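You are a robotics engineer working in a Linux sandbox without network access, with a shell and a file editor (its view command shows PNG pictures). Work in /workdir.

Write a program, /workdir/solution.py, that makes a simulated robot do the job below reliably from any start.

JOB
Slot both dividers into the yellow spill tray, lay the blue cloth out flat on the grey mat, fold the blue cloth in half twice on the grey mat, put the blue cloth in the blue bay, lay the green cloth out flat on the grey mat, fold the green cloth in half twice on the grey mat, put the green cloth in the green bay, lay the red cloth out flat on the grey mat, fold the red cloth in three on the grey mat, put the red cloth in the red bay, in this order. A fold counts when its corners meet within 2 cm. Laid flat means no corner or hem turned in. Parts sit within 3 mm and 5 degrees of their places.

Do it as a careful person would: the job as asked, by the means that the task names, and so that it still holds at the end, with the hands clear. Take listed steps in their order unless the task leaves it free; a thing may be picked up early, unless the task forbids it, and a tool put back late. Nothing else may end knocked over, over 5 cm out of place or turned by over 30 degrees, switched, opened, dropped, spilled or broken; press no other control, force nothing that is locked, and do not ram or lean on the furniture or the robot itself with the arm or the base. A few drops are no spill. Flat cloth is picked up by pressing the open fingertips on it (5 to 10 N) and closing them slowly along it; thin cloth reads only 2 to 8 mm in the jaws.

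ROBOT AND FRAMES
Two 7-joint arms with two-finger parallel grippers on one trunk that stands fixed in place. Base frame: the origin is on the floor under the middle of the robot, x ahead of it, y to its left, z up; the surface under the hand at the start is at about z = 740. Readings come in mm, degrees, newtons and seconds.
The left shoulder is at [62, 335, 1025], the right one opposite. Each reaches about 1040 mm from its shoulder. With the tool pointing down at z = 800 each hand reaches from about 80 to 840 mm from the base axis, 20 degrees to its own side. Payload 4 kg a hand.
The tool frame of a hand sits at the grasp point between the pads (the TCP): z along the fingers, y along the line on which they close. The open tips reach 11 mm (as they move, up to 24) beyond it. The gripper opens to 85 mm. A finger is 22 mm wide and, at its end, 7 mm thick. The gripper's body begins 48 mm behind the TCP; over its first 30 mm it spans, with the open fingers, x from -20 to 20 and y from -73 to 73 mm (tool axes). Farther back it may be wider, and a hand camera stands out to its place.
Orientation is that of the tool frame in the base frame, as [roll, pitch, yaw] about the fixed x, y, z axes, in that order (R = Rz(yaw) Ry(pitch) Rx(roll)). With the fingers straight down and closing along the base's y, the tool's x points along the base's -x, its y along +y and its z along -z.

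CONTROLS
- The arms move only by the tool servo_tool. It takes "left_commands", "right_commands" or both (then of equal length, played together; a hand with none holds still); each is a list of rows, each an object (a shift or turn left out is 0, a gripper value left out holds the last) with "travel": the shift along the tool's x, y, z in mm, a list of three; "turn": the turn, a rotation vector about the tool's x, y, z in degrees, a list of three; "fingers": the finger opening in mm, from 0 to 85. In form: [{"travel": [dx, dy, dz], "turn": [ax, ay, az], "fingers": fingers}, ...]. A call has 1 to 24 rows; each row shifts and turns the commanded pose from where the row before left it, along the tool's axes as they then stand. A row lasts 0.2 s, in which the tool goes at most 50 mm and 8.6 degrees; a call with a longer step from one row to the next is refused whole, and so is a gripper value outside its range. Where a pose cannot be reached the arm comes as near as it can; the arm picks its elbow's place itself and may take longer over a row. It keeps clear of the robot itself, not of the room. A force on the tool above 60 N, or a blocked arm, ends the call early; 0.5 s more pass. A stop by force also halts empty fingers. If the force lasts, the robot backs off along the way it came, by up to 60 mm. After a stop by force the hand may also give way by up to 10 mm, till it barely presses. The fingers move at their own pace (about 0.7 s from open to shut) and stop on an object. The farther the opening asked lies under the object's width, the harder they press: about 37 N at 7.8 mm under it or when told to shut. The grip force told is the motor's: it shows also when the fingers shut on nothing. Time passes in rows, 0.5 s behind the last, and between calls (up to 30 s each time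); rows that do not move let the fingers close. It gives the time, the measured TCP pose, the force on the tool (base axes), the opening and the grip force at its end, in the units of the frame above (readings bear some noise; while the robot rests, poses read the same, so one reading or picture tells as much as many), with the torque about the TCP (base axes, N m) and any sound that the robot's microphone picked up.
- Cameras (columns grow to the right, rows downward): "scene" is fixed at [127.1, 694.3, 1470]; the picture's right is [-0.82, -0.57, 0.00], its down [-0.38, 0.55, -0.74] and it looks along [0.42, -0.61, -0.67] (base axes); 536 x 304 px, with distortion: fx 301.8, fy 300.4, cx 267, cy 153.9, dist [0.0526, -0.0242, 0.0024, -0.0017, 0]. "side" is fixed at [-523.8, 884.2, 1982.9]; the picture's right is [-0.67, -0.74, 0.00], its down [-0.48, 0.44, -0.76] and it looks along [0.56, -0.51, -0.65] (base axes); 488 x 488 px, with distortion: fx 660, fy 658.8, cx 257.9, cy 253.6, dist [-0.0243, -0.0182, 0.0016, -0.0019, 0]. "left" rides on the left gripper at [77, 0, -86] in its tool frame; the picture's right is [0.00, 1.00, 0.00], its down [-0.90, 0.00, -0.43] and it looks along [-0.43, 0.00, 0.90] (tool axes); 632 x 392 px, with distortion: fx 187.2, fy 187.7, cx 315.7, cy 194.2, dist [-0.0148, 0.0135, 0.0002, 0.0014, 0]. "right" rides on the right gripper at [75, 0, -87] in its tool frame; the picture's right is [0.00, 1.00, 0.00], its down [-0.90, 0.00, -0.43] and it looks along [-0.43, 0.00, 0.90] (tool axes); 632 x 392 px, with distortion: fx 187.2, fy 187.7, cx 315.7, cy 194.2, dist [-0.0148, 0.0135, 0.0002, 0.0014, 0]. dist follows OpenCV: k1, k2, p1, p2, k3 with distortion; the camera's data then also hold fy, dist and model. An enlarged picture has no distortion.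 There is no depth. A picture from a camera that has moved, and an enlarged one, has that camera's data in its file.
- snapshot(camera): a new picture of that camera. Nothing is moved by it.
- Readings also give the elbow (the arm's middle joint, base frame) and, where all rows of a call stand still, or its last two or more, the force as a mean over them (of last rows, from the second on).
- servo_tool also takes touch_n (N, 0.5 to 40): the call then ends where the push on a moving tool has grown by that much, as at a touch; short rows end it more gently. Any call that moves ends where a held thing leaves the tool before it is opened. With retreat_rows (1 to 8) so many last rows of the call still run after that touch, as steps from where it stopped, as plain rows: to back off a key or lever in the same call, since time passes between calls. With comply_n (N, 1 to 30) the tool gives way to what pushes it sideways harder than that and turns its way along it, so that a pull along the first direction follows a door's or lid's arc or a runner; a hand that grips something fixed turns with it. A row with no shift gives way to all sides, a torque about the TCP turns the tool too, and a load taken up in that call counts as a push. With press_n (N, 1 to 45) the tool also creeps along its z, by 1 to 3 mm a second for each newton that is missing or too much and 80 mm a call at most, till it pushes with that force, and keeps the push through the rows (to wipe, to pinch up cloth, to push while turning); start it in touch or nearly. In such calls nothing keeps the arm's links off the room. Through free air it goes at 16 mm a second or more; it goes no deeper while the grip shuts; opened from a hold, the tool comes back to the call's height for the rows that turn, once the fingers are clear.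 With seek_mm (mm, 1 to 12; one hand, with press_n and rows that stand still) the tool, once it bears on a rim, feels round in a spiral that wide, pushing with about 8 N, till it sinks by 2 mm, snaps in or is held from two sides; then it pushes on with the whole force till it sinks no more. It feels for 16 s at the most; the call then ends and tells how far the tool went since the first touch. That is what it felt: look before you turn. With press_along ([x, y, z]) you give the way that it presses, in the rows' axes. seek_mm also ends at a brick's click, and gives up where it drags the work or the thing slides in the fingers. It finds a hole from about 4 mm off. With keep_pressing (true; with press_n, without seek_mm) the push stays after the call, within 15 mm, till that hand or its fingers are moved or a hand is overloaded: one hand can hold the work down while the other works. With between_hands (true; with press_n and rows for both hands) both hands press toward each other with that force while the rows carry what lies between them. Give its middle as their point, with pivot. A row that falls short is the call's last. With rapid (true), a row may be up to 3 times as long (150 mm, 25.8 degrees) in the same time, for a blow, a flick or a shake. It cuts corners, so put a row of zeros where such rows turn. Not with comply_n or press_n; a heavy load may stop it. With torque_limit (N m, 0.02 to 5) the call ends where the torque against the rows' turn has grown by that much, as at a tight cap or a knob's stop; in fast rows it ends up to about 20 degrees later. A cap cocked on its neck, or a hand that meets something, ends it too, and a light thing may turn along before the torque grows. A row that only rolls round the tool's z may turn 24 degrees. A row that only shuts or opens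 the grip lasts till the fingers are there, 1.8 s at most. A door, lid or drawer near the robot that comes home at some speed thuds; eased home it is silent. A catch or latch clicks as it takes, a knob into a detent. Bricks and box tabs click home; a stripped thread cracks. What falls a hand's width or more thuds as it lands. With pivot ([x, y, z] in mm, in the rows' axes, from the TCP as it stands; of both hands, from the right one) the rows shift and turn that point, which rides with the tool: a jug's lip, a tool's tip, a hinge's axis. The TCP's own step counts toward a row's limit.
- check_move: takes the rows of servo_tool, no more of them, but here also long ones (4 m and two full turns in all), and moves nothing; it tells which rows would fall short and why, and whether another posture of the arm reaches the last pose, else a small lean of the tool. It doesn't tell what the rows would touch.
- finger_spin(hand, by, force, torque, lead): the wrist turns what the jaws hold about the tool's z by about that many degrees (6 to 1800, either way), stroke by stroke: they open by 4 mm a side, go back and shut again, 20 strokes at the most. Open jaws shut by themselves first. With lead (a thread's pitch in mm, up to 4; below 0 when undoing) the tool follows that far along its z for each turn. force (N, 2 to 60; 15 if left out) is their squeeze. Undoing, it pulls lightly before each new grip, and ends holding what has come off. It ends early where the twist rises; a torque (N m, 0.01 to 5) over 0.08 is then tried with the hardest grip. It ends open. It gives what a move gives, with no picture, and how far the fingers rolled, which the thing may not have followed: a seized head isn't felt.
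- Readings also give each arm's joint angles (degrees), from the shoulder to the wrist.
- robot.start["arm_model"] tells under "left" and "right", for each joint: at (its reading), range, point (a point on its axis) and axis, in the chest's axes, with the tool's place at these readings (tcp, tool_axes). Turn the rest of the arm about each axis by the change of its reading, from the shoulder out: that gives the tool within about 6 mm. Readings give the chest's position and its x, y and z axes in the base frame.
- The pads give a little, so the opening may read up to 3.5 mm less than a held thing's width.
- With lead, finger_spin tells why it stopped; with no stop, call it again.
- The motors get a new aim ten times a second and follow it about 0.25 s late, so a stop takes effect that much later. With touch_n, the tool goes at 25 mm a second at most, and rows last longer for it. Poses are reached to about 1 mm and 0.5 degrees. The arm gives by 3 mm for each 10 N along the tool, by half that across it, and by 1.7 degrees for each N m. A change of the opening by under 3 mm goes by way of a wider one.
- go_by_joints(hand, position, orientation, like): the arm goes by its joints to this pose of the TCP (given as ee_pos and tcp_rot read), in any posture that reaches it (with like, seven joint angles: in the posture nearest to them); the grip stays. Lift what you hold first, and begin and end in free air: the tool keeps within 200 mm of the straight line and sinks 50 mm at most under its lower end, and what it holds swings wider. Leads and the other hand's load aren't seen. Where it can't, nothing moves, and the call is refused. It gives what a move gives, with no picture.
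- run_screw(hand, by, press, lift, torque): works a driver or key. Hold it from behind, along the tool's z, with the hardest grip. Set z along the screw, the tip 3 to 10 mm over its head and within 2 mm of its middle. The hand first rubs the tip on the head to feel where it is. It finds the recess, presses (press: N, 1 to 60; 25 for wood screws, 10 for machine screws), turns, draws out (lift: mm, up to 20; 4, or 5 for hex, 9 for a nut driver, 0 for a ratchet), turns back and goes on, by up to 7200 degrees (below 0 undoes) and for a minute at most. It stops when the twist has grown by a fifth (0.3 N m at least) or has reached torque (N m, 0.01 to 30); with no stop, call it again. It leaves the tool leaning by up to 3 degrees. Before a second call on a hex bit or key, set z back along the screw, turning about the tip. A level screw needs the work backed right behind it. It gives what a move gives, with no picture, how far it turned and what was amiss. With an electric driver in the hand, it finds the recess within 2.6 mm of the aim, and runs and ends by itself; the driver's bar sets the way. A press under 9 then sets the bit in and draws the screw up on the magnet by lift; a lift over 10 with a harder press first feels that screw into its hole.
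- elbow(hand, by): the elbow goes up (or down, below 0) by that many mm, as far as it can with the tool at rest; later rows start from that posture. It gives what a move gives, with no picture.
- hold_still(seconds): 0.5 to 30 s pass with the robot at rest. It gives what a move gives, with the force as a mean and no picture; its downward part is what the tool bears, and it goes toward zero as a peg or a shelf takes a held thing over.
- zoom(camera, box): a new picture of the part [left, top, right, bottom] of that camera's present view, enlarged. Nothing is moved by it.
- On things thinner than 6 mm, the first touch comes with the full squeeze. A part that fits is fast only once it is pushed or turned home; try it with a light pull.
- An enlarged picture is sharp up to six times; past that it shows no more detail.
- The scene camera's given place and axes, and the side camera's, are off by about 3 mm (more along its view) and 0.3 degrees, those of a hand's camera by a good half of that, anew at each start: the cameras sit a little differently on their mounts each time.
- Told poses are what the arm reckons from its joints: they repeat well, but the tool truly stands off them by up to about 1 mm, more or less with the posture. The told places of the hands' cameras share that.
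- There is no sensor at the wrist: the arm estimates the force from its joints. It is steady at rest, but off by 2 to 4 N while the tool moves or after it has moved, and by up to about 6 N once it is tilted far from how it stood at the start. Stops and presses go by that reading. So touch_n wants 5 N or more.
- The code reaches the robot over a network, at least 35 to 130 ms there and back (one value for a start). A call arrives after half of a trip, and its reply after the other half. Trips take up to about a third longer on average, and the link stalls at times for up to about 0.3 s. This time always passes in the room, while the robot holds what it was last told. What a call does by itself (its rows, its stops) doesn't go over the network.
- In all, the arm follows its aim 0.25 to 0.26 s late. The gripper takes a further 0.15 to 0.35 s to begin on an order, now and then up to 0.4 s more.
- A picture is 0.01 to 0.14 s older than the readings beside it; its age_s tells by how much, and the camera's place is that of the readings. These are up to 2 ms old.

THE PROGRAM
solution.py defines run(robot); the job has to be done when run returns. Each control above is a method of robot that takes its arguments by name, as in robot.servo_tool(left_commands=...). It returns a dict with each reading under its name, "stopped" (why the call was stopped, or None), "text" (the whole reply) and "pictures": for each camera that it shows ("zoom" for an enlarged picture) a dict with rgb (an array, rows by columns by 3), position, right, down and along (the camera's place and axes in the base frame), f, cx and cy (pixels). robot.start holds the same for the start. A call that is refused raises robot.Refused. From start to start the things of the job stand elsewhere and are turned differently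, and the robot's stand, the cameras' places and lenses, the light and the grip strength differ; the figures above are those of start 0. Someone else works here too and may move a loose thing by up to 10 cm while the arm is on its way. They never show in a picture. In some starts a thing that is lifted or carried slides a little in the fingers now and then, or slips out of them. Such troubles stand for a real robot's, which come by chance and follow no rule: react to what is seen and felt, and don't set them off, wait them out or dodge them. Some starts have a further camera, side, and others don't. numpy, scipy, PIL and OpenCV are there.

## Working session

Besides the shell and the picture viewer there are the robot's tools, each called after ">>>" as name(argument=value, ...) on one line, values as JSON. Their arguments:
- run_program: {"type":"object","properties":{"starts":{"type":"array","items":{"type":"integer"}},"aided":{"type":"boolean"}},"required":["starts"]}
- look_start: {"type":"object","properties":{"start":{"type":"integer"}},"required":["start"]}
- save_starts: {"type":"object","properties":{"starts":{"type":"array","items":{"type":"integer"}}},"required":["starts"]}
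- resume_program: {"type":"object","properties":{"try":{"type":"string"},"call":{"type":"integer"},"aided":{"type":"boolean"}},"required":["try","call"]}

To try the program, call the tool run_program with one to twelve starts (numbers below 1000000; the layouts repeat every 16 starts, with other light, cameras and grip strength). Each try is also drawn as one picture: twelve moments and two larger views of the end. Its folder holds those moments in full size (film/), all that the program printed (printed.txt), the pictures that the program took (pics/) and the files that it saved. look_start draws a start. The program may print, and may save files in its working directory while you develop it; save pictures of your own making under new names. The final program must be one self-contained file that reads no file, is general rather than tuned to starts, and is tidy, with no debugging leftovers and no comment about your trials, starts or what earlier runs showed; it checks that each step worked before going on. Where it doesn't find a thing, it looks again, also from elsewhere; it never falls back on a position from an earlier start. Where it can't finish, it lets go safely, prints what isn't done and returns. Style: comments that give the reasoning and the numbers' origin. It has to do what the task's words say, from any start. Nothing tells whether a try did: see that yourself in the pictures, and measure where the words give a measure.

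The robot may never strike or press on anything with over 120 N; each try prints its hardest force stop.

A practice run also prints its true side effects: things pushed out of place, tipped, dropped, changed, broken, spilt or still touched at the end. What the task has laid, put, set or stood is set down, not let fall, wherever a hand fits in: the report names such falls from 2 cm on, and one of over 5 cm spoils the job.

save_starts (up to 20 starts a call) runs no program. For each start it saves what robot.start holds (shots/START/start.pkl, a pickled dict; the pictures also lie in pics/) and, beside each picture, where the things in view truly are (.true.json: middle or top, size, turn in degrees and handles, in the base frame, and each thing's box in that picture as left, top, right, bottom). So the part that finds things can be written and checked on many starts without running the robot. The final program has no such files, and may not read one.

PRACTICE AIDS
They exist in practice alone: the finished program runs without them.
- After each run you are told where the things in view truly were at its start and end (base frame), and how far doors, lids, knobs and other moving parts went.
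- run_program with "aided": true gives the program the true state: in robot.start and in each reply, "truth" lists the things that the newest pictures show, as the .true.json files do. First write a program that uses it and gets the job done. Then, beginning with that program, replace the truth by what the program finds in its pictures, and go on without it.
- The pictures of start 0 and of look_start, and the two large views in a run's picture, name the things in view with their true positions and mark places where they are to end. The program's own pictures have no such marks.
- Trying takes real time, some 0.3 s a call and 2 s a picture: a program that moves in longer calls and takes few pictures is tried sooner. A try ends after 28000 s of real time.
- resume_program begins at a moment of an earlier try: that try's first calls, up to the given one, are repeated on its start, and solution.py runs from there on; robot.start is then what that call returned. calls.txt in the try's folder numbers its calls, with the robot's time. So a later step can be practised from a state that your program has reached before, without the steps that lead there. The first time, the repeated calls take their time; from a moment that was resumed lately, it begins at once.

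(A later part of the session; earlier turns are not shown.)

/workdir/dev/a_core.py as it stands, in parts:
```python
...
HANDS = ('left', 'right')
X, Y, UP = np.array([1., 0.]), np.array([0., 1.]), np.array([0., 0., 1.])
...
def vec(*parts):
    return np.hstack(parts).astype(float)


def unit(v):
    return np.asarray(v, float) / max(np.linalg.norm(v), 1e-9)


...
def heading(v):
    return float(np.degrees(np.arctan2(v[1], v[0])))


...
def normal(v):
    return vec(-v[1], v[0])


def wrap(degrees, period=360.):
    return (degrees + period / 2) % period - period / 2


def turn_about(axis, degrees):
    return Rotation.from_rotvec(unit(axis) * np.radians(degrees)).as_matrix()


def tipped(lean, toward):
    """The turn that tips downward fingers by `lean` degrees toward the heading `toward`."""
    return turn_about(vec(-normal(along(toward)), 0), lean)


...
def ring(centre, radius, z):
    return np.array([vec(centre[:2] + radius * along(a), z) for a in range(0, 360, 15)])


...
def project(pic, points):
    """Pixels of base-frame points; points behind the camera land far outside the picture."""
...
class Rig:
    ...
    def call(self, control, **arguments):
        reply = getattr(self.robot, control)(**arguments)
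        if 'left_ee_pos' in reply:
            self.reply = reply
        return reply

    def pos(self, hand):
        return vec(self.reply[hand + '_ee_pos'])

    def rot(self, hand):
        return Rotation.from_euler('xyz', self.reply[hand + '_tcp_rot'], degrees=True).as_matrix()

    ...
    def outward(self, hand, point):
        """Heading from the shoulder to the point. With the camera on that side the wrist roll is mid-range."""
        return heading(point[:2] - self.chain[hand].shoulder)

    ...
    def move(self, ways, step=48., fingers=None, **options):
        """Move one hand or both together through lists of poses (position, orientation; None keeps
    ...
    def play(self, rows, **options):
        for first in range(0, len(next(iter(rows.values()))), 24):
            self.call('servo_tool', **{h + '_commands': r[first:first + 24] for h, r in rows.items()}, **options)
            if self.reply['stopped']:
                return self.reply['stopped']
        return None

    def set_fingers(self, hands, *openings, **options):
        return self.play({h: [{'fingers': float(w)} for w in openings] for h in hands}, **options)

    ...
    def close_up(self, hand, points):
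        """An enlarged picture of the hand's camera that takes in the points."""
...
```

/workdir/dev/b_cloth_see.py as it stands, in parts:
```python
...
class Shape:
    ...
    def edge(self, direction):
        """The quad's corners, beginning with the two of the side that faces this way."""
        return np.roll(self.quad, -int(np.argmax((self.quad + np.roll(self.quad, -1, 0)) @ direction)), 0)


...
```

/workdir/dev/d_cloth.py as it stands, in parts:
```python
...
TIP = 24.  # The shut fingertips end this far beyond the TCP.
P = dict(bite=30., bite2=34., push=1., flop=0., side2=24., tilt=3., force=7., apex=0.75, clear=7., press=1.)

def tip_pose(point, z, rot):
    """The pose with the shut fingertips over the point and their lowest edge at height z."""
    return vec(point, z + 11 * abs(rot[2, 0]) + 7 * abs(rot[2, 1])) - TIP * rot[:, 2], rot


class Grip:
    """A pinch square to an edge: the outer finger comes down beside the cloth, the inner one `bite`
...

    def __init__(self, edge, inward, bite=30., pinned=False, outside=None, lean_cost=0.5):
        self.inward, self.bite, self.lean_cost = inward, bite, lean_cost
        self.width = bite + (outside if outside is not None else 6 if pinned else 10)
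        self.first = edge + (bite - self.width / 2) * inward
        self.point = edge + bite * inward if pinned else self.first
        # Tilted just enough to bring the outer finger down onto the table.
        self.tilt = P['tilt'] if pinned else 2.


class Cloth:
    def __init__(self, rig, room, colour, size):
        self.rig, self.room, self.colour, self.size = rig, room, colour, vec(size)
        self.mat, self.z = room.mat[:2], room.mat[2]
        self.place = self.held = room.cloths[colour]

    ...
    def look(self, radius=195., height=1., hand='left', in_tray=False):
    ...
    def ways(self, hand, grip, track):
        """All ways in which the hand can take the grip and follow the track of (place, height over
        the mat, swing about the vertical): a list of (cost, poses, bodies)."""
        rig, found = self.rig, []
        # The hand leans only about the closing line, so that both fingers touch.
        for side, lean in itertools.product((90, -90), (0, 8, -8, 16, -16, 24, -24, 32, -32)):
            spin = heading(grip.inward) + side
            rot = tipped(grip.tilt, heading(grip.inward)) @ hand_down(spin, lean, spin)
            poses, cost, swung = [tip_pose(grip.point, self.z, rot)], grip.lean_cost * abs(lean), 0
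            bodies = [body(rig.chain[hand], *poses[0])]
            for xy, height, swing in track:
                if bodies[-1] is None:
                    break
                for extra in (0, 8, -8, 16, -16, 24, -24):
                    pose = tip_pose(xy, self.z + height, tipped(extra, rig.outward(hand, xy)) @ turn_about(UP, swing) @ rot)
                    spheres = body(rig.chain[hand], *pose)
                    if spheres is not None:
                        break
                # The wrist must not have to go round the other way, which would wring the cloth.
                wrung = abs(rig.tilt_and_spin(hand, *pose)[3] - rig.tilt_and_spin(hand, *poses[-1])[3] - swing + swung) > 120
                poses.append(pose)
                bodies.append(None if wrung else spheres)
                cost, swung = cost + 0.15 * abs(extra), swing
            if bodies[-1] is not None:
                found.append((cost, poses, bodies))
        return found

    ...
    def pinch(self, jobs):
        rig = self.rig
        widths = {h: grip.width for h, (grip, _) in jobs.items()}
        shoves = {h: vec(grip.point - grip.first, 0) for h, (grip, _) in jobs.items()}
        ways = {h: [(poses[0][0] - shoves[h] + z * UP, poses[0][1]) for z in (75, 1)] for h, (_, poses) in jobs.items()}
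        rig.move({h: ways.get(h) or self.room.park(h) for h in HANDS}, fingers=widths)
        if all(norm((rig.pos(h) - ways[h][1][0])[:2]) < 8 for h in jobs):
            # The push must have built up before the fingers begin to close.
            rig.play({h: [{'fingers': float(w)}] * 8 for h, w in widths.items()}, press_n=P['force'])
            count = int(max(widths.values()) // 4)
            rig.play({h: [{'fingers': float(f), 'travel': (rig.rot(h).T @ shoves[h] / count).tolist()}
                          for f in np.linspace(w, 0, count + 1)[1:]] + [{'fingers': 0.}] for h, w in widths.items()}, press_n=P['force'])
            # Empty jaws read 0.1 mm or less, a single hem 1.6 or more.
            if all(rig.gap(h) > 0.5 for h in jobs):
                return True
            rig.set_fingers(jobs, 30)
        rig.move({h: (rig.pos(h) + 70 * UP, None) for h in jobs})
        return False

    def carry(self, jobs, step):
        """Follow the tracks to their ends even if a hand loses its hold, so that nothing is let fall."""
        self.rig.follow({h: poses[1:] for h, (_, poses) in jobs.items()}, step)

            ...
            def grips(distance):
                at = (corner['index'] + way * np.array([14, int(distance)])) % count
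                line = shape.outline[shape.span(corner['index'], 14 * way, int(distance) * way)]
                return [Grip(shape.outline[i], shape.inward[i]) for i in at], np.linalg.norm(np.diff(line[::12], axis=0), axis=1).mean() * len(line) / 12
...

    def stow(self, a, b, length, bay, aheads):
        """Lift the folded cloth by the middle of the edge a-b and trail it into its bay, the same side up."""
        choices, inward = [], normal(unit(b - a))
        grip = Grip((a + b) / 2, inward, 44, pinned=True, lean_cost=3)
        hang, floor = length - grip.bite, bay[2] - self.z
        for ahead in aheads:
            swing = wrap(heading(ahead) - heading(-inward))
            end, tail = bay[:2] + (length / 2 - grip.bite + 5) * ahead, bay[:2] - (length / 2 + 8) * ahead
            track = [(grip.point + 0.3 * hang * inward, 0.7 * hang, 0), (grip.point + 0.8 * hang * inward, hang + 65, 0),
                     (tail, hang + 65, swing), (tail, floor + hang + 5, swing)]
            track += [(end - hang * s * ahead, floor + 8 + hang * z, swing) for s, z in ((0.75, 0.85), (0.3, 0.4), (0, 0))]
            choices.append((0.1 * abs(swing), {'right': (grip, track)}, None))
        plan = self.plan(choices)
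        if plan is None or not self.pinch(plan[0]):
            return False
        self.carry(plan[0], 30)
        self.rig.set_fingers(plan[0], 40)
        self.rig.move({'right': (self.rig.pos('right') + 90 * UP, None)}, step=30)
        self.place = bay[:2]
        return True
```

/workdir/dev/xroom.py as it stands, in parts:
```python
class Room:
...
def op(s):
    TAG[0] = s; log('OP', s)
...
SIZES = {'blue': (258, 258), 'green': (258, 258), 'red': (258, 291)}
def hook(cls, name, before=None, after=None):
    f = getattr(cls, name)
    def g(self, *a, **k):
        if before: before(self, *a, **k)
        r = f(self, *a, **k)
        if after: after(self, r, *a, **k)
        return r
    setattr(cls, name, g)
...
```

```bash
cd /workdir && cat dev/dbg.py dev/xlib.py dev/xroom.py dev/x9.py dev/b.sh dev/l.sh dev/ops.py dev/pick.py dev/show.py
```

```text
# ======== DEV ONLY
import pickle, time, os, re, traceback, glob, json
np.set_printoptions(precision=1, suppress=True, linewidth=200)
TRUTH = {}; T0 = time.time(); NPIC = [0]; TAG = ['']
LOG = open('log.txt', 'w')
def log(*a):
    print('%4.0f' % (time.time() - T0), *a, file=LOG, flush=True)
_call = Rig.call
def call(self, control, **kw):
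    r = _call(self, control, **kw)
    self.n = getattr(self, 'n', 0) + 1
    for t in r.get('truth') or []: TRUTH[t['name']] = t
    ex = [l for l in r['text'].split('\n') if not l.startswith(('left_', 'right_', 'chest', 'time_s', 'taken', 'stops so')) and 'joints allow' not in l and 'of its own' not in l]
    if control in ('zoom', 'snapshot'):
        pic = list(r['pictures'].values())[0]
        pickle.dump(dict(pic=pic, truth=r.get('truth'), tag=TAG[0], reply={k: v for k, v in self.reply.items() if k not in ('pictures', 'text', 'truth')}), open('p%03d.pkl' % self.n, 'wb'))
        log('#%d' % self.n, control, kw['camera'], TAG[0])
    else:
        hs = [h for h in HANDS if h + '_commands' in kw or kw.get('hand') == h]
        log('#%d' % self.n, 't=%.1f' % r['time_s'], {k: v for k, v in kw.items() if 'commands' not in k and k not in ('position', 'orientation', 'like')} or '', *['%s p=%s F=%s gap=%s q=%s' % (h[0].upper(), self.pos(h), self.force(h), self.gap(h), np.round(r[h + '_joint angles']).astype(int)) for h in hs], ('!! ' + ' | '.join(ex)) if ex else '')
    return r
Rig.call = call
def dev_start(robot):
    if 'arm_model' not in robot.start:
        log('resumed', list(robot.start))
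    for t in robot.start.get('truth') or []: TRUTH[t['name']] = t
    log(os.getcwd())
def tc(c): return np.array(TRUTH[c + ' cloth']['own_corners'], float)
def grasp_pose(rig, h, xy, closing, z, prefer=None):
    out = rig.outward(h, xy)
    prefer = out if prefer is None else prefer
    side = prefer + wrap(closing + 90 - prefer, 180)
    for lean in (0, 6, 12, 18, 24, 30):
        rot = hand_down(side, lean, out)
        pos = vec(xy, z) - 24 * rot[:, 2]
        if rig.reaches(h, pos, rot): return pos, rot
    raise Trouble('reach')
def pinch(rig, spec, width=40, force=7, prefer={}, z=741, lean=None):
    G = {h: grasp_pose(rig, h, xy, c, z, prefer.get(h)) for h, (xy, c) in spec.items()}
    if lean:
        G = {h: (p + 24 * r[:, 2] - 24 * (tipped(*lean) @ r)[:, 2] + [0, 0, 11 * np.sin(np.radians(abs(lean[0])))], tipped(*lean) @ r) for h, (p, r) in G.items()}
    rig.move({h: [(vec(p[:2], max(830, min(rig.pos(h)[2], 880))), r), (p + [0, 0, 2], r)] for h, (p, r) in G.items()}, fingers=width)
    rig.set_fingers(spec, *[width] * 6, press_n=force)
    rig.play({h: [{'fingers': 0., 'travel': [0, 0, .01]}] + [{'travel': [0, 0, .01]}] * 4 for h in spec}, press_n=force)
def look(rig, c, X, half=190, h='left'):
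    o = 'right' if h == 'left' else 'left'
    rig.move({h: rig.view_pose(h, X, 400, 0), o: (vec(X[0], X[1] - 280 * (1 if o == 'right' else -1), 930), hand_down(0))}, fingers=85)
    p = rig.close_up(h, ring(X, half, 741)); K = tc(c); log(c, K.tolist(), TRUTH[c + ' cloth']['lies_open'], TRUTH[c + ' cloth']['top_z'], 'edges', np.linalg.norm(K - np.roll(K, 1, 0), axis=1))
    return p
def intool(rig, c, hs):
    K = tc(c)
    log('   corner in tool', *['%s %s' % (h, rig.rot(h).T @ (K[np.argmin(np.linalg.norm(K - rig.pos(h), axis=1))] - rig.pos(h))) for h in hs])
def startno(): return int(re.findall(r'\d+', os.getcwd())[-1])
class Room:
    def __init__(self, rig):
        self.rig = rig
        self.mat = vec(TRUTH['grey mat']['top']); self.tray = vec(TRUTH['spill tray']['centre'])
        self.cloths = {c: vec(TRUTH[c + ' cloth']['centre'])[:2] for c in ('blue', 'green', 'red')}
    def park(self, hand):
        return vec(420, self.mat[1] + (340 if hand == 'left' else -380), self.mat[2] + 220), hand_down(0)
    def present(self, hand, pose):
        rig = self.rig
        poses = {h: pose if h == hand else self.park(h) for h in HANDS}
        rig.move(poses, fingers=85)
        for h in HANDS:
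            if abs(rig.reply[h + '_joint angles'][2]) > 25:
                rig.reset_posture(h, *poses[h])
    def over_tray(self, xy):
        return (np.abs(xy - self.tray[:2]) < [178, 159]).all(-1)
def state(c, shape=None):
    K = tc(c); log('STATE', TRUTH[c + ' cloth']['lies_open'], TRUTH[c + ' cloth']['top_z'], 'edges', np.linalg.norm(K - np.roll(K, 1, 0), axis=1).round(), 'diag', round(norm(K[0] - K[2])), round(norm(K[1] - K[3])), K.astype(int).tolist())
    if shape: log('SEEN', round(shape.area), shape.sides.round(), shape.missing.round(), shape.quad.round().astype(int).tolist())
def op(s):
    TAG[0] = s; log('OP', s)
def make_rig(robot):
    dev_start(robot)
    if robot.start['time_s'] < 0.5: return Rig(robot)
    class S: pass
    s = S(); s.start = pickle.load(open('/workdir/shots/%d/start.pkl' % int(re.findall(r'start(\d+)', os.getcwd())[-1]), 'rb'))
    rig = Rig(s); rig.robot, rig.reply = robot, robot.start
    for f in glob.glob('/workdir/shots/%d/pics/*.true.json' % int(re.findall(r'start(\d+)', os.getcwd())[-1])):
        for t in json.load(open(f))['things']: TRUTH.setdefault(t['name'], t)
    return rig
def variant():
    n = 0
    while True:
        try: os.close(os.open('/tmp/var%d' % n, os.O_CREAT | os.O_EXCL)); return n
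        except FileExistsError: n += 1

SIZES = {'blue': (258, 258), 'green': (258, 258), 'red': (258, 291)}
def hook(cls, name, before=None, after=None):
    f = getattr(cls, name)
    def g(self, *a, **k):
        if before: before(self, *a, **k)
        r = f(self, *a, **k)
        if after: after(self, r, *a, **k)
        return r
    setattr(cls, name, g)
hook(Cloth, 'look', after=lambda s, r, *a, **k: state(s.colour, r))
hook(Cloth, 'plan', after=lambda s, r, *a: log('PLAN', r and [(h, round(np.degrees(np.arccos(-p[0][1][2, 2])))) for h, (g, p) in r[0].items()]))
hook(Cloth, 'lay', before=lambda s, g, d, hem: op('lay%d%s' % (d, 'W' if hem else '')))
hook(Cloth, 'drag_out', before=lambda s, *a: op('single'))
hook(Cloth, 'smooth', before=lambda s, a: op('smooth%d' % len(a)))
hook(Cloth, 'carry', after=lambda s, r, jobs, step: intool(s.rig, s.colour, list(jobs)))
def run(robot):
    rig = make_rig(robot); room = Room(rig)
    rng = np.random.default_rng(startno())
    for h in HANDS: rig.reset_posture(h, *room.park(h))
    for c in ('blue', 'green', 'red'):
        C = Cloth(rig, room, c, SIZES[c])
        s = C.lay_flat()
        def attempt(name, f, s, **k):
            for t in range(3):
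                P.update(push=rng.integers(2), tilt=rng.choice([2.5, 4]), bite2=rng.choice([34, 40]))
                op(name + ' p%d t%d b%d' % (P['push'], P['tilt'], P['bite2'])); ok = f(s); s = C.look(**(k if ok else {}))
                if ok: break
            return s
        if c != 'red':
            def f1(s): Q = s.edge(X); return C.fold(Q[0], Q[1], Q[3], Q[2], 2)
            s = attempt('fold1', f1, s, radius=170, height=3)
            def f2(s): Q = s.edge(-Y); return C.fold(Q[0], Q[1], Q[3], Q[2], 4, True)
            s = attempt('fold2', f2, s, radius=150, height=5)
            def f3(s): Q = s.edge(-Y); return C.stow(Q[0], Q[1], norm(Q[2] - Q[1]), vec(TRUTH[c + ' bay']['top']), [-Y, X, -X, Y])
        else:
            def f1(s): Q = s.edge(Y); return C.fold(Q[0], Q[1], Q[0] + .64 * (Q[3] - Q[0]), Q[1] + .64 * (Q[2] - Q[1]), 2)
            s = attempt('third1', f1, s, radius=170, height=3)
            def f2(s): Q = s.edge(-Y); return C.fold(Q[0], Q[1], Q[3], Q[2], 3)
            s = attempt('third2', f2, s, radius=170, height=4)
            def f3(s): Q = s.edge(X); return C.stow(Q[0], Q[1], norm(Q[2] - Q[1]), vec(TRUTH[c + ' bay']['top']), [X, -X])
        attempt('stow', f3, s, hand='right', in_tray=True, radius=150, height=8)
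cd /workdir; cat dev/a_core.py dev/b_cloth_see.py dev/d_cloth.py dev/dbg.py dev/xlib.py dev/xroom.py dev/$1.py > solution.py; (cd /tmp; python3 -c "exec(open('/workdir/solution.py').read())"); date
# short log of the newest run
cd /workdir; d=$(ls -d runs/* | tail -1); echo $d; date; grep -E "${1:-OP|STATE|press_n|!!}" $d/log.txt | sed -E "s/q=\[[^]]*\]//g; s/\{'press_n': ([0-9]+)\}/p\1/; s/^ *[0-9]+ //; s/ +/ /g" | cut -c1-170
import sys,re,json,numpy as np
# one line per operation
for d in sys.argv[1:]:
    t=open(d+'/log.txt').read()
    for blk in t.split(' OP ')[1:]:
        name=blk.split('\n')[0]
        plan=re.findall(r'PLAN (.*)',blk)
        if plan and plan[-1]=="None" and not name.startswith(('fold','third','stow')): continue
        pr=[l for l in blk.split('\n') if 'press_n' in l]
        gaps=re.findall(r'gap=([\d.]+)',pr[-1]) if pr else ''
        st=re.findall(r'STATE (\S+) (\S+) .*(\[\[.*\]\])',blk); seen=re.findall(r'SEEN (\d+) (\[.*?\]) (\[.*?\])',blk)
        pl=''.join(h[0].upper()+n for h,n in re.findall(r"'(\w+)', (\d+)",plan[-1])) if plan else ''
        out=[d.split('start')[1],name,pl,*gaps,'>']
        if st:
            K=np.array(json.loads(st[0][2])); out+=[st[0][0],'z',*(K[:,2]-741)]
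            D=np.linalg.norm(K[:,None,:2]-K[:,:2],axis=2)[np.triu_indices(4,1)]
            if name.startswith(('fold','third','stow','nudge')): out+=['d',*np.sort(D).round().astype(int)]
        if seen and float(st[0][0])>.85 or seen and name.startswith(('fold','third','nudge')): out+=['|',*(re.sub(r'[\[\].]','',x).split()[k] for x in seen[0][1:2] for k in range(4)),'m',*re.sub(r'[\[\].]','',seen[0][2]).split()]
        print(*out,*[x[:70] for x in re.findall(r'!! (.*)',blk)])
import sys,re
# pick.py regex rundirs -> zoom pickles following ops that match
for d in sys.argv[2:]:
    for blk in open(d+'/log.txt').read().split(' OP ')[1:]:
        z=re.findall(r'#(\d+) zoom',blk)
        if z and re.match(sys.argv[1],blk): print(d+'/p%03d.pkl'%int(z[0]))
import sys,pickle,glob,os; sys.path.insert(0,'/workdir/dev')
from a_core import *
# usage: show.py cols size files...   (map view: far = up, left = left)
cols,size=int(sys.argv[1]),int(sys.argv[2]); ims=[]
for f in sys.argv[3:]:
    D=pickle.load(open(f,'rb')); p=D['pic']
    if os.environ.get('RAW'):
        im=p['rgb'][...,::-1].copy(); im=cv2.resize(im,(size,size*392//632),interpolation=cv2.INTER_AREA)
    else:
        H,W=p['rgb'].shape[:2]
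        ray=p['along']+p['right']*(W/2-p['cx'])/p['f']+p['down']*(H/2-p['cy'])/p['f']
        t=(741-p['position'][2])/ray[2]; c=p['position']+t*ray; half=float(os.environ.get('HALF',0)) or abs(t)*H/p['f']/2*1.05
        pl=Plan(p,c[:2]-half,c[:2]+half,742,2*half/size)
        im=np.ascontiguousarray((pl.rgb*pl.seen[...,None])[:size,:size].transpose(1,0,2)[::-1,::-1,::-1])
        for t in D.get('truth') or []:
            if 'own_corners' in t:
                for k,X in enumerate(np.array(t['own_corners'],float)):
                    X=p['position']+(X-p['position'])*(742-p['position'][2])/(X[2]-p['position'][2])
                    u=pl.to_px(X); q=(int(size-1-u[1]),int(size-1-u[0]))
                    cv2.circle(im,q,6,(0,255,255),1); cv2.putText(im,str(k),(q[0]+6,q[1]-6),0,.45,(0,255,255),1)
    s=f.split('/')[-2].split('_')[-1][5:]+':'+f.split('/')[-1][1:-4]+' '+str(D.get('tag',''))
    cv2.putText(im,s,(3,14),0,0.45,(0,0,0),3);cv2.putText(im,s,(3,14),0,0.45,(255,255,255),1)
    ims.append(im)
H=max(i.shape[0] for i in ims);W=max(i.shape[1] for i in ims)
m=np.zeros(((len(ims)+cols-1)//cols*H,cols*W,3),np.uint8)
for k,i in enumerate(ims): m[k//cols*H:k//cols*H+i.shape[0],k%cols*W:k%cols*W+i.shape[1]]=i
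cv2.imwrite('/tmp/m.png',m)
```

```bash
cd /workdir && ls start0/pics && python3 -c "
import json,glob
f=sorted(glob.glob('shots/0/pics/*scene*.true.json'))[0]
d=json.load(open(f))
for t in d['things']: print({k:v for k,v in t.items() if k!='box'})
"; nproc; free -g; python3 -c "import mujoco" 
```

```text
000_left.json
000_left.png
000_right.json
000_right.png
000_scene.json
000_scene.png
000_side.json
000_side.png
{'name': 'long divider', 'centre': [787.0, -132.0, 760.0], 'size': [340.0, 16.0, 40.0], 'yaw': -90.0, 'tilt': 0, 'foot_top_z': [740.0, 780.0]}
{'name': 'short divider', 'centre': [673.0, -217.0, 765.0], 'size': [164.0, 4.0, 40.0], 'yaw': -84.0, 'tilt': 0, 'foot_top_z': [745.0, 785.0]}
{'name': 'blue cloth', 'centre': [387.0, 435.0, 757.0], 'corners': [[501.0, 435.0, 748.0], [359.0, 516.0, 762.0], [309.0, 440.0, 747.0], [398.0, 325.0, 743.0]], 'top_z': 795.0, 'own_corners': [[378.0, 500.0, 741.0], [314.0, 404.0, 743.0], [398.0, 325.0, 743.0], [471.0, 517.0, 741.0]], 'lies_open': 0.36}
{'name': 'grey mat', 'top': [425.0, 60.0, 741.0], 'size': [330.0, 300.0], 'yaw': -90.0}
{'name': 'blue bay', 'top': [369.0, -222.0, 744.0], 'size': [164.0, 167.0], 'yaw': -90.0}
{'name': 'green cloth', 'centre': [704.0, 400.0, 755.0], 'corners': [[760.0, 340.0, 753.0], [756.0, 462.0, 742.0], [620.0, 463.0, 741.0], [600.0, 391.0, 743.0]], 'top_z': 788.0, 'own_corners': [[713.0, 438.0, 741.0], [775.0, 392.0, 741.0], [700.0, 462.0, 773.0], [620.0, 463.0, 741.0]], 'lies_open': 0.26}
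{'name': 'green bay', 'top': [540.0, -222.0, 744.0], 'size': [164.0, 167.0], 'yaw': -90.0}
{'name': 'red cloth', 'centre': [686.0, 115.0, 758.0], 'corners': [[771.0, 69.0, 741.0], [664.0, 231.0, 742.0], [611.0, 129.0, 760.0], [754.0, 19.0, 741.0]], 'top_z': 790.0, 'own_corners': [[669.0, 129.0, 741.0], [765.0, 20.0, 742.0], [666.0, 57.0, 781.0], [664.0, 231.0, 742.0]], 'lies_open': 0.27}
{'name': 'red bay', 'top': [455.0, -374.0, 744.0], 'size': [132.0, 338.0], 'yaw': -90.0}
{'name': 'spill tray', 'centre': [455.0, -290.0, 757.0], 'size': [312.0, 350.0, 34.0], 'yaw': -90.0, 'tilt': 0, 'foot_top_z': [740.0, 774.0]}
{'name': 'divider stand', 'centre': [694.0, -214.0, 748.0], 'size': [140.0, 70.0, 17.0], 'yaw': -84.0, 'tilt': 0, 'foot_top_z': [740.0, 757.0]}
2
               total        used        free      shared  buff/cache   available
Mem:               3           0           3           0           0           3
Swap:              0           0           0
```

View /workdir/start0/pics/000_scene.png

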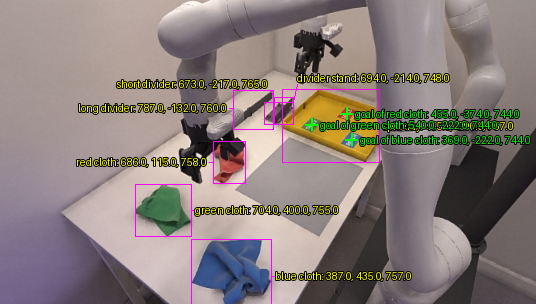

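```bash
cd /workdir && python3 -c "import mujoco; print(mujoco.__version__)" 2>&1; python3 -m pip list 2>/dev/null | head -40; which gcc g++ cc clang
```

```text
3.10.0which: no gcc in (/usr/local/sbin:/usr/local/bin:/usr/sbin:/usr/bin:/sbin:/bin)
which: no g++ in (/usr/local/sbin:/usr/local/bin:/usr/sbin:/usr/bin:/sbin:/bin)
which: no cc in (/usr/local/sbin:/usr/local/bin:/usr/sbin:/usr/bin:/sbin:/bin)
which: no clang in (/usr/local/sbin:/usr/local/bin:/usr/sbin:/usr/bin:/sbin:/bin)
```

```bash
cd /workdir && python3 dev/ops.py runs/020_start{0,1,2} | cut -c1-150
```

```text
0 lay110 L8R24 2.0 8.5 > 0.84 z 1 1 1 1
0 lay211 L2R2 24.4 23.7 > 0.85 z 1 1 1 1 stopped in row 4 (right hand): the held thing left the tool; the comma
0 lay216 L2R2 2.9 2.9 > 0.93 z 1 1 1 1 | 255 240 252 245 m 5 2 0 13
0 lay225W L2R2 2.9 2.9 > 0.95 z 11 15 18 14 | 257 256 256 249 m 13 7 2 3
0 smooth2 R2 > 0.95 z 11 13 17 14 | 247 243 255 259 m 9 7 4 7
0 lay227W L2R2 1.6 4.0 > 1.0 z 1 1 1 1 | 258 258 249 256 m 4 2 3 3
0 fold1 p1 t4 b40 R4L4 1.6 1.2 > 0.6 z 1 1 1 17 d 22 225 235 242 254 261 | 132 324 321 254 m 3 4 200 1 stopped in row 3 (right hand): the held thing l
0 fold2 p0 t2 b34 L2R24 2.3 2.3 > 0.35 z 1 15 1 24 d 30 92 106 188 231 259 | 249 143 242 61 m 8 14 16 26 right hand out of reach, approached as far as
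0 stow p0 t2 b34 R2 4.4 > 0.28 z 4 16 4 21 d 4 77 81 174 180 181
0 single L2 3.2 > 0.52 z 5 1 1 18
0 lay197 L2R2 16.4 15.2 > 0.54 z 2 1 1 19 stopped in row 6 (left hand): the held thing left the tool; the comman
0 lay197 L2R2 2.9 2.3 > 0.96 z 1 2 17 14 | 247 254 254 255 m 5 11 8 2
0 smooth3 L2 > 0.98 z 1 2 11 17 | 245 256 253 255 m 1 5 7 1
0 fold1 p1 t4 b40 R4L4 2.0 2.3 > 0.51 z 11 2 5 8 d 1 9 249 250 256 257 | 127 257 123 259 m 3 3 1 4
0 fold2 p1 t4 b40 L4R24 4.0 3.2 > 0.27 z 6 1 8 17 d 7 8 13 18 25 27 | 130 126 133 129 m 5 3 1 4
0 stow p1 t4 b40 R4 6.8 > 0.24 z 6 4 11 19 d 8 10 12 15 17 18
0 single L24 2.3 > 0.62 z 1 1 1 1
0 lay202 L2R2 12.3 12.0 > 0.62 z 1 1 2 1 stopped in row 7 (left hand): the held thing left the tool; the comman
0 lay192 L2R2 2.0 2.9 > 0.95 z 10 1 2 0 | 292 251 285 257 m 0 17 1 4
0 lay255W L2R2 4.0 2.3 > 0.98 z 1 17 16 13 | 253 298 251 297 m 2 2 8 15
0 smooth2 L2 > 0.99 z 1 15 17 13 | 253 299 252 297 m 2 2 3 7
0 third1 p1 t4 b34 L4R4 5.2 2.3 > 0.7 z 1 4 7 13 d 117 121 244 251 269 280 | 202 252 206 260 m 1 0 0 1
0 third2 p1 t4 b34 L4R4 2.0 2.3 > 0.36 z 17 3 3 11 d 73 82 247 251 255 267 | 262 104 259 105 m 4 2 1 1
0 stow p0 t4 b40 R4 6.8 > 0.34 z 20 8 12 33 d 66 83 238 240 249 252
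1 lay221W L2R16 2.9 2.9 > 0.95 z 1 1 1 1 | 242 255 247 255 m 2 1 0 1
1 smooth0  > 0.95 z 1 1 1 1 | 242 255 248 255 m 3 1 0 2
1 lay225W L2R2 3.5 2.9 > 0.98 z 13 12 14 13 | 260 258 258 258 m 4 5 1 0 stopped in row 9 (left hand): the held thing left the tool; the comman
1 fold1 p0 t4 b40 R2L2 1.6 1.6 > 0.52 z 3 4 10 12 d 11 22 254 257 257 261 | 263 140 260 128 m 3 5 1 0
1 fold2 p1 t2 b34 L2R24 4.5 3.5 > 0.27 z 3 13 12 5 d 10 13 15 16 23 30 | 130 142 130 136 m 10 1 4 2
1 stow p1 t4 b34 R4 10.2 > 0.26 z 7 17 14 10 d 12 16 16 19 23 31
1 single L2 3.2 > 0.33 z 13 5 20 10
1 single L2 3.2 > 0.33 z 11 4 1 1
1 single L2 5.1 > 0.56 z 0 5 20 3
1 lay206 L2R2 2.9 3.5 > 0.93 z 1 11 1 1 | 245 249 251 258 m 16 1 1 5
1 smooth1 R2 > 0.95 z 1 11 1 1 | 247 252 250 262 m 12 1 1 4
1 lay220W L2R2 2.9 4.8 > 0.4 z 1 2 1 23 stopped in row 9 (right hand): the held thing left the tool; the comma
1 lay195 L2R2 1.9 2.6 > 0.69 z 1 1 0 18
1 lay220 L2R2 5.8 3.2 > 0.96 z 16 16 12 14 | 255 254 251 256 m 6 4 5 15
1 smooth2 L2 > 0.97 z 12 16 12 18 | 255 253 250 257 m 2 3 5 10
1 fold1 p0 t4 b34 R2L2 1.6 2.6 > 0.51 z 10 3 5 17 d 15 19 234 245 248 259 | 125 263 134 261 m 2 2 5 7
1 fold2 p0 t4 b34 R4L24 4.5 3.2 > 0.26 z 16 18 2 16 d 2 11 13 16 26 28 | 130 118 143 132 m 1 3 4 12
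1 stow p0 t4 b40 R4 9.3 > 0.24 z 10 14 4 15 d 12 13 17 18 21 31
1 single L16 2.6 > 0.67 z 1 9 1 0
1 lay220W L8R32 > 0.67 z 1 9 1 0 left hand out of reach, approached as far as the arm can: row 17 (row 
1 lay220 L2R2 2.9 2.9 > 0.96 z 10 1 2 0 | 259 303 257 283 m 3 1 30 3
1 lay253W L2R2 3.2 2.6 > 0.98 z 1 16 12 14 | 255 300 259 297 m 1 1 2 21
1 lay269W L2R2 2.6 3.8 > 0.96 z 1 17 1 14 | 255 298 251 299 m 3 1 1 23
1 smooth1 L2 > 0.96 z 1 13 1 14 | 255 298 251 300 m 4 1 0 14
1 lay267W L2R2 3.2 1.6 > 0.96 z 1 14 1 14 | 255 294 249 300 m 4 0 2 14 stopped in row 10 (right hand): the held thing left the tool; the comm
1 smooth1 L2 > 0.99 z 1 11 6 14 | 254 301 261 300 m 3 0 4 9
1 lay270W L2R2 2.9 1.6 > 0.98 z 1 11 1 15 | 255 301 256 300 m 1 1 6 9
1 smooth2 L2 > 0.99 z 0 10 7 15 | 254 302 262 300 m 3 1 5 8
1 lay268W L2R2 2.6 2.9 > 0.96 z 16 7 10 1 | 300 258 298 247 m 6 2 9 4
1 smooth2 R2 >
2 single L2 2.4 > 0.53 z 1 0 2 16
2 lay201 L2R2 2.4 2.0 > 0.99 z 11 1 4 1 | 258 260 261 251 m 4 0 17 1
2 smooth1 R2 > 0.94 z 12 1 4 1 | 244 239 258 260 m 3 7 3 7
2 lay228W L2R2 2.4 2.4 > 0.98 z 2 12 5 15 | 259 255 258 244 m 3 11 1 2
2 smooth1 R2 > 0.96 z 3 12 5 7 | 260 257 257 240 m 1 8 1 1
2 lay226W L2R2 2.4 1.5 > 0.96 z 2 13 1 11 | 246 256 256 255 m 3 5 4 1
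2 fold1 p1 t2 b34 R3L3 2.4 1.5 > 0.5 z 2 8 13 12 d 5 5 246 248 251 253 | 128 263 128 255 m 1 3 2 1
2 fold2 p0 t2 b40 R3L24 3.6 3.2 > 0.25 z 16 5 9 8 d 4 4 5 5 7 8 | 132 129 135 124 m 0 2 7 4 stopped in row 11 (left hand): the arm was blocked; the co
2 stow p0 t2 b34 R3 3.2 > 0.25 z 22 9 12 10 d 1 8 9 12 20 21
2 single L2 3.2 > 0.3 z 8 1 2 15
2 lay97 L2R16 2.0 3.2 > 0.31 z 1 2 1 22
2 single L2 2.4 > 0.44 z 9 1 25 2
2 lay212 L2R2 2.4 2.0 > 0.74 z 7 16 17 5
2 lay222W L2R2 2.8 2.0 > 0.94 z 4 2 4 1 | 249 253 255 255 m 17 1 6 1
2 smooth2 L2 > 0.98 z 2 3 4 1 | 257 255 259 258 m 0 17 0 4
2 lay228W L2R2 2.4 2.4 > 0.93 z 1 4 4 1 | 246 255 244 260 m 1 2 3 17
2 smooth1 L2 > 0.96 z 1 1 3 1 | 248 256 255 260 m 1 2 5 18
2 lay227W L2R2 20.4 20.0 > 0.92 z 2 3 5 1 | 244 252 243 259 m 1 2 4 17 stopped in row 5 (left hand): the held thing left the tool; the comman
2 smooth1 L2 > 0.95 z 1 1 3 1 | 243 256 252 260 m 0 0 3 21
2 lay226W L2R2 2.4 2.4 > 0.95 z 1 4 4 1 | 245 258 246 260 m 0 1 1 17
2 smooth1 L2 >
```

```bash
cd /workdir && grep -E "OP|zoom|STATE" runs/020_start1/log.txt | head -14 | cut -c1-170; grep -E "OP|zoom|STATE" runs/020_start0/log.txt | head -24 | cut -c1-170; head -5 runs/020_start1/calls.txt
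```

```text
  21 #4 zoom left 
  22 STATE 0.48 789.0 edges [119.  96. 170. 231.] diag 220 192 [[407, 454, 741], [381, 362, 741], [520, 265, 746], [518, 496, 741]]
  22 OP lay221W
 168 #14 zoom left lay221W
 169 STATE 0.95 757.0 edges [232. 256. 240. 255.] diag 358 338 [[351, 146, 742], [348, -110, 742], [588, -122, 742], [583, 133, 742]]
 169 OP smooth0
 173 #16 zoom left smooth0
 174 STATE 0.95 757.0 edges [232. 256. 240. 255.] diag 358 338 [[351, 146, 742], [348, -110, 742], [588, -122, 742], [583, 133, 742]]
 174 OP lay225W
 293 #25 zoom left lay225W
 294 STATE 0.98 755.0 edges [243. 255. 244. 258.] diag 356 351 [[597, 135, 754], [598, -120, 753], [354, -125, 755], [354, 133, 754]]
 294 OP fold1 p0 t4 b40
 400 #34 zoom left fold1 p0 t4 b40
 401 STATE 0.52 755.0 edges [ 14. 257.  23. 257.] diag 254 261 [[372, 132, 744], [374, -125, 745], [352, -121, 751], [362, 136, 753]]
  22 #4 zoom left 
  23 STATE 0.36 795.0 edges [ 95. 115. 115. 205.] diag 176 193 [[378, 500, 741], [314, 404, 743], [398, 325, 743], [471, 517, 741]]
  23 OP lay110
 174 #16 zoom left lay110
 175 STATE 0.84 764.0 edges [200. 230. 233. 160.] diag 349 198 [[264, 117, 742], [320, -106, 742], [552, -80, 742], [450, 43, 742]]
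 175 OP lay211
 249 #26 zoom left lay211
 250 STATE 0.85 759.0 edges [199. 231. 227. 159.] diag 346 195 [[265, 117, 742], [324, -106, 742], [550, -80, 742], [450, 43, 742]]
 250 OP lay216
 386 #36 zoom left lay216
 387 STATE 0.93 758.0 edges [258. 231. 223. 231.] diag 328 338 [[319, -79, 742], [550, -66, 742], [547, 157, 742], [317, 179, 742]]
 387 OP lay225W
 549 #45 zoom left lay225W
 549 STATE 0.95 759.0 edges [255. 242. 237. 237.] diag 342 344 [[545, -66, 752], [303, -64, 756], [300, 173, 759], [536, 189, 755]]
 549 OP smooth2
 589 #51 zoom left smooth2
 590 STATE 0.95 761.0 edges [257. 224. 244. 245.] diag 342 343 [[524, -84, 752], [301, -100, 754], [266, 141, 758], [509, 173, 755]]
 590 OP lay227W
 776 #62 zoom left lay227W
 777 STATE 1.0 754.0 edges [249. 253. 257. 256.] diag 364 354 [[291, 194, 742], [282, -59, 742], [539, -72, 742], [540, 184, 742]]
 777 OP fold1 p1 t4 b40
 852 #72 zoom left fold1 p1 t4 b40
 853 STATE 0.6 767.0 edges [ 27. 254. 225. 243.] diag 261 235 [[290, 194, 742], [282, -60, 742], [490, 26, 742], [298, 174, 758]]
 853 OP fold2 p0 t2 b34
1 7.9 s go_by_joints
2 15.4 s go_by_joints
3 16.7 s servo_tool
4 16.8 s zoom
5 22.3 s servo_tool
```

```bash
cd /workdir && python3 dev/show.py 3 420 $(python3 dev/pick.py 'lay22[15]W' runs/020_start1 | head -2) $(python3 dev/pick.py 'lay227W' runs/020_start0 | head -1)
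```

```text
(no output)
```

View /tmp/m.png

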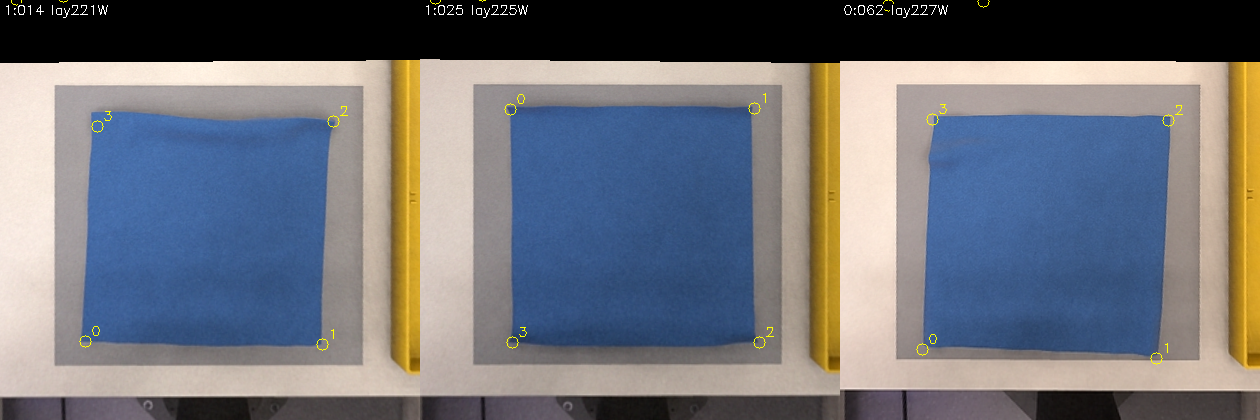

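```bash
cd /workdir && cp dev/d_cloth.py dev/old2_d_cloth.py && python3 - <<'E'
s=open('dev/d_cloth.py').read()
s=s.replace('''    def __init__(self, edge, inward, bite=30., pinned=False, outside=None, lean_cost=0.5):''','''    def __init__(self, edge, inward, bite=30., pinned=False, outside=None, lean_cost=0.5):''')
s=s.replace('''        self.tilt = P['tilt'] if pinned else 2.
''','''        self.tilt = P['tilt'] if pinned else 0. if outside == 0 else 2.
''')
s=s.replace('''            for xy, height, swing in track:
                if bodies[-1] is None:
                    break
                for extra in (0, 8, -8, 16, -16, 24, -24):
                    pose = tip_pose(xy, self.z + height, tipped(extra, rig.outward(hand, xy)) @ turn_about(UP, swing) @ rot)''','''            for xy, height, swing, *slant in track:
                if bodies[-1] is None:
                    break
                turned = (tipped(*slant) if slant else np.eye(3)) @ turn_about(UP, swing) @ rot
                for extra in (0, 8, -8, 16, -16, 24, -24):
                    pose = tip_pose(xy, self.z + height, tipped(extra, rig.outward(hand, xy)) @ turned)''')
s=s.replace('''            rig.play({h: [{'fingers': float(f), 'travel': (rig.rot(h).T @ shoves[h] / count).tolist()}
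                          for f in np.linspace(w, 0, count + 1)[1:]] + [{'fingers': 0.}] for h, w in widths.items()}, press_n=P['force'])
''','''            if any(map(norm, shoves.values())):
                rig.play({h: [{'fingers': float(f), 'travel': (rig.rot(h).T @ shoves[h] / count).tolist()}
                              for f in np.linspace(w, 0, count + 1)[1:]] + [{'fingers': 0.}] for h, w in widths.items()}, press_n=P['force'])
            for _ in range(3):
                if max(map(rig.gap, jobs)) > 12 or rig.reply['stopped']:
                    rig.set_fingers(jobs, 0, press_n=P['force'])
''')
s=s.replace('''    def stow(self''','''    def halve(self, grips, middle, ahead, half, end):
        """Lift the cloth by grips on the line on which it is to be folded, so that both halves
        hang down, and trail them onto the mat, the crease going ahead to the place `end`."""
        jobs, hang = [], half - 20
        swing = wrap(heading(normal(ahead)) - heading(grips[0].point - grips[-1].point), 180) if len(grips) > 1 else 0
        for grip in grips:
            aside = turn_about(UP, swing)[:2, :2] @ (grip.point - middle)
            aside = aside - ahead * (aside @ ahead)
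            back = heading(-ahead)
            track = [(grip.point, hang + 15, 0)]
            track += [(end + aside - (20 + s * hang) * ahead, 5 + z * hang, swing, slant, back) for s, z, slant in (
                (1.15, 1.1, 0), (0.95, 0.9, 0), (0.6, 0.6, 10), (0.2, 0.25, P['slant']), (0, 0.03, P['slant']))]
            jobs.append((grip, track))
        orders = (HANDS, HANDS[::-1]) if len(grips) > 1 else (HANDS[:1], HANDS[1:])
        plan = self.plan([(0, dict(zip(order, jobs)), None) for order in orders])
        if plan is None or not self.pinch(plan[0]):
            return False
        self.carry(plan[0], 25)
        rig = self.rig
        rig.set_fingers(plan[0], 20)
        rig.move({h: [(rig.pos(h) + vec(25 * ahead, 18), None), (rig.pos(h) + vec(25 * ahead, 90), None)] for h in plan[0]}, step=25)
        self.place = end - half / 2 * ahead
        return True

    def stow(self''')
s=s.replace("P = dict(","P = dict(slant=30., ")
open('dev/d_cloth.py','w').write(s)
s=open('dev/xroom.py').read()
s=s.replace("SIZES = {'blue': (258, 258), 'green': (258, 258), 'red': (258, 291)}","SIZES = {'blue': (260, 260), 'green': (260, 260), 'red': (260, 300)}")
s+='''
def peek(rig, name, point=None, radius=150, hands=()):
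    """dev pictures: scene zoom round a point, and zooms of the fingertips"""
    old = TAG[0]; TAG[0] = name
    if point is not None:
        cam = SCENE[0]; uv = project(cam, np.vstack([ring(point, radius, point[2] - 40), ring(point, radius * .6, point[2] + 60)]))
        c = (uv.min(0) + uv.max(0)) / 2; hh = max(np.ptp(uv[:, 1]) / 2, np.ptp(uv[:, 0]) / 2 / 1.76); half = vec(hh * 1.76, hh)
        c = np.clip(c, half, vec(cam['rgb'].shape[1::-1]) - half)
        rig.call('zoom', camera='scene', box=np.round(vec(c - half, c + half)).astype(int).tolist())
    for h in hands:
        p = rig.pos(h) + 20 * rig.rot(h)[:, 2]
        rig.close_up(h, np.array([p + 55 * s * a for s in (1, -1) for a in rig.rot(h).T[:2]]))
    TAG[0] = old
SCENE = [None]
_mk = make_rig
def make_rig(robot):
    rig = _mk(robot)
    st = robot.start if robot.start['time_s'] < 0.5 else pickle.load(open('/workdir/shots/%d/start.pkl' % (int(re.findall(r'start(\\d+)', os.getcwd())[-1])), 'rb'))
    SCENE[0] = st['pictures']['scene']
    return rig
'''
open('dev/xroom.py','w').write(s)
E
cat > dev/x10.py <<'E'
hook(Cloth, 'pinch', after=lambda s, r, jobs: peek(s.rig, 'shut', None, hands=list(jobs)))
hook(Cloth, 'carry', after=lambda s, r, jobs, step: peek(s.rig, 'end', vec(s.mat, 760), hands=list(jobs)))
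def ridge(point, across, w=44): return Grip(point - w / 2 * across, across, w, outside=0)
def fold1(C, s):
    Q = s.edge(Y); a, b = (Q[0] + Q[1]) / 2, (Q[2] + Q[3]) / 2; e = unit(b - a)
    op('fold1'); return C.halve([ridge(a + 16 * e, normal(e)), ridge(b - 16 * e, normal(e))], (a + b) / 2, -X, 130, C.mat - 65 * X)
def run(robot):
    rig = make_rig(robot); room = Room(rig)
    C = Cloth(rig, room, 'blue', SIZES['blue']); C.place = C.mat
    s = C.look()
    fold1(C, s); s = C.look(radius=170, height=3)
    peek(rig, 'after', vec(C.mat, 760))
E
bash dev/b.sh x10; cat dev/fake.py | head -40
```

```text
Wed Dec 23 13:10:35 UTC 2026
# kinematic stand-in for catching crashes: replays stored pictures
import pickle,sys,os,glob,numpy as np
from scipy.spatial.transform import Rotation as Ro
class Refused(Exception): pass
class Fake:
    Refused=Refused
    def __init__(s,n,pics):
        s.start=pickle.load(open(f'/workdir/shots/{n}/start.pkl','rb')); s.pics=[pickle.load(open(p,'rb')) for p in pics]; s.k=0
        s.start['truth']=s.pics[0]['truth']+[t for f in glob.glob(f'/workdir/shots/{n}/pics/*.true.json') for t in __import__('json').load(open(f))['things']]
        s.r={k:v for k,v in s.start.items() if k not in('pictures','truth')}; s.r['text']=''
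    def servo_tool(s,left_commands=None,right_commands=None,**k):
        s.r=dict(s.r)
        for h,rows in(('left',left_commands),('right',right_commands)):
            if not rows: continue
            assert len(rows)<=24
            p=np.array(s.r[h+'_ee_pos']);R=Ro.from_euler('xyz',s.r[h+'_tcp_rot'],degrees=True)
            for w in rows:
                t=np.array(w.get('travel',[0,0,0.]));u=np.array(w.get('turn',[0,0,0.]))
                assert np.linalg.norm(t)<=50 and np.linalg.norm(u)<=8.6,(t,u)
                p=p+R.apply(t);R=R*Ro.from_rotvec(u,degrees=True)
                if 'fingers' in w: s.r[h+'_finger_gap']=max(w['fingers'],2)
            s.r[h+'_ee_pos']=p.tolist();s.r[h+'_tcp_rot']=R.as_euler('xyz',degrees=True).tolist()
        return s.r
    def go_by_joints(s,hand,position,orientation,like):
        s.r=dict(s.r);s.r[hand+'_ee_pos']=position;s.r[hand+'_tcp_rot']=orientation;s.r[hand+'_joint angles']=like;return s.r
    def zoom(s,camera,box):
        D=s.pics[min(s.k,len(s.pics)-1)];s.k+=1
        return dict(s.r,pictures={'zoom':D['pic']},truth=D['truth'])
if __name__=='__main__':
    os.chdir('/tmp'); os.makedirs('fake_start1',exist_ok=True); os.chdir('fake_start1')
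    G={}; exec(open('/workdir/solution.py').read(),G); G['run'](Fake(int(sys.argv[1]),['/workdir/'+p for p in sys.argv[2:]]))
```

>>> resume_program(try="020_start1", call=25, aided=true)

```text
start 1: the program ran to its end; ended at 118 s after 18 calls; force stops 0; side effects: none; picture: runs/021_start1/film.png
truly, at the start (base frame, mm): long divider middle [771.0, -281.0, 765.0], turned -108.0 degrees; short divider middle [729.0, -267.0, 765.0], turned -108.0 degrees; blue cloth middle [445.0, 393.0, 754.0], its own corners [[407.0, 454.0, 741.0], [381.0, 362.0, 741.0], [520.0, 265.0, 746.0], [518.0, 496.0, 741.0]], 48% lying open; grey mat top [475.0, 10.0, 741.0], turned -90.0 degrees; blue bay top [419.0, -272.0, 744.0], turned -90.0 degrees; green cloth middle [697.0, 333.0, 754.0], its own corners [[696.0, 364.0, 741.0], [770.0, 334.0, 741.0], [719.0, 409.0, 769.0], [597.0, 367.0, 741.0]], 27% lying open; green bay top [590.0, -272.0, 744.0], turned -90.0 degrees; red cloth middle [757.0, 106.0, 757.0], its own corners [[735.0, 132.0, 741.0], [772.0, -6.0, 742.0], [715.0, 162.0, 759.0], [721.0, 220.0, 741.0]], 23% lying open; red bay top [505.0, -424.0, 744.0], turned -90.0 degrees; spill tray middle [505.0, -340.0, 757.0], turned -90.0 degrees; divider stand middle [750.0, -274.0, 748.0], turned -108.0 degrees
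truly, at the end (base frame, mm): long divider middle [771.0, -281.0, 765.0], turned -108.0 degrees; short divider middle [729.0, -267.0, 765.0], turned -108.0 degrees; blue cloth middle [483.0, 8.0, 744.0], its own corners [[539.0, 139.0, 754.0], [540.0, -118.0, 755.0], [519.0, -123.0, 742.0], [518.0, 135.0, 742.0]], 50% lying open; grey mat top [475.0, 10.0, 741.0], turned -90.0 degrees; blue bay top [419.0, -272.0, 744.0], turned -90.0 degrees; green cloth middle [697.0, 333.0, 754.0], its own corners [[696.0, 364.0, 741.0], [770.0, 334.0, 741.0], [719.0, 409.0, 769.0], [597.0, 367.0, 741.0]], 27% lying open; green bay top [590.0, -272.0, 744.0], turned -90.0 degrees; red cloth middle [757.0, 106.0, 757.0], its own corners [[735.0, 132.0, 741.0], [772.0, -6.0, 742.0], [715.0, 162.0, 759.0], [721.0, 220.0, 741.0]], 23% lying open; red bay top [505.0, -424.0, 744.0], turned -90.0 degrees; spill tray middle [505.0, -340.0, 757.0], turned -90.0 degrees; divider stand middle [750.0, -274.0, 748.0], turned -108.0 degrees
```

```bash
cd /workdir && bash dev/l.sh "OP|STATE|SEEN|PLAN|press_n|!!"; RAW=1 python3 dev/show.py 3 480 $(ls runs/021_start1/p*.pkl | tail -n +2)
```

```text
runs/021_start1
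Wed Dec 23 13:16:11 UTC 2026
STATE 0.98 755.0 edges [243. 255. 244. 258.] diag 356 351 [[597, 135, 754], [598, -120, 753], [354, -125, 755], [354, 133, 754]]
SEEN 66481 [259. 258. 258. 258.] [4. 5. 1. 1.] [[346, 137], [346, -123], [603, -120], [604, 139]]
OP fold1
PLAN [('left', 0), ('right', 0)]
#4 t=95.2 {'press_n': 7.0} L p=[473.8 120.3 764.3] F=[1.5 0.4 7.5] gap=44.2 R p=[ 472.9 -105. 764.5] F=[-1. 2.5 6.9] gap=44.5 
#5 t=100.7 {'press_n': 7.0} L p=[474.4 119.5 766.5] F=[ 1.4 -0.8 6.2] gap=3.2 R p=[ 474.2 -105. 766.8] F=[0.3 1.7 8.2] gap=2.6 
STATE 0.5 755.0 edges [ 25. 257. 25. 258.] diag 263 254 [[539, 139, 754], [540, -118, 755], [519, -123, 742], [518, 135, 742]]
SEEN 32914 [126. 263. 127. 258.] [2. 5. 4. 0.] [[420, -118], [546, -120], [546, 143], [419, 140]]
```

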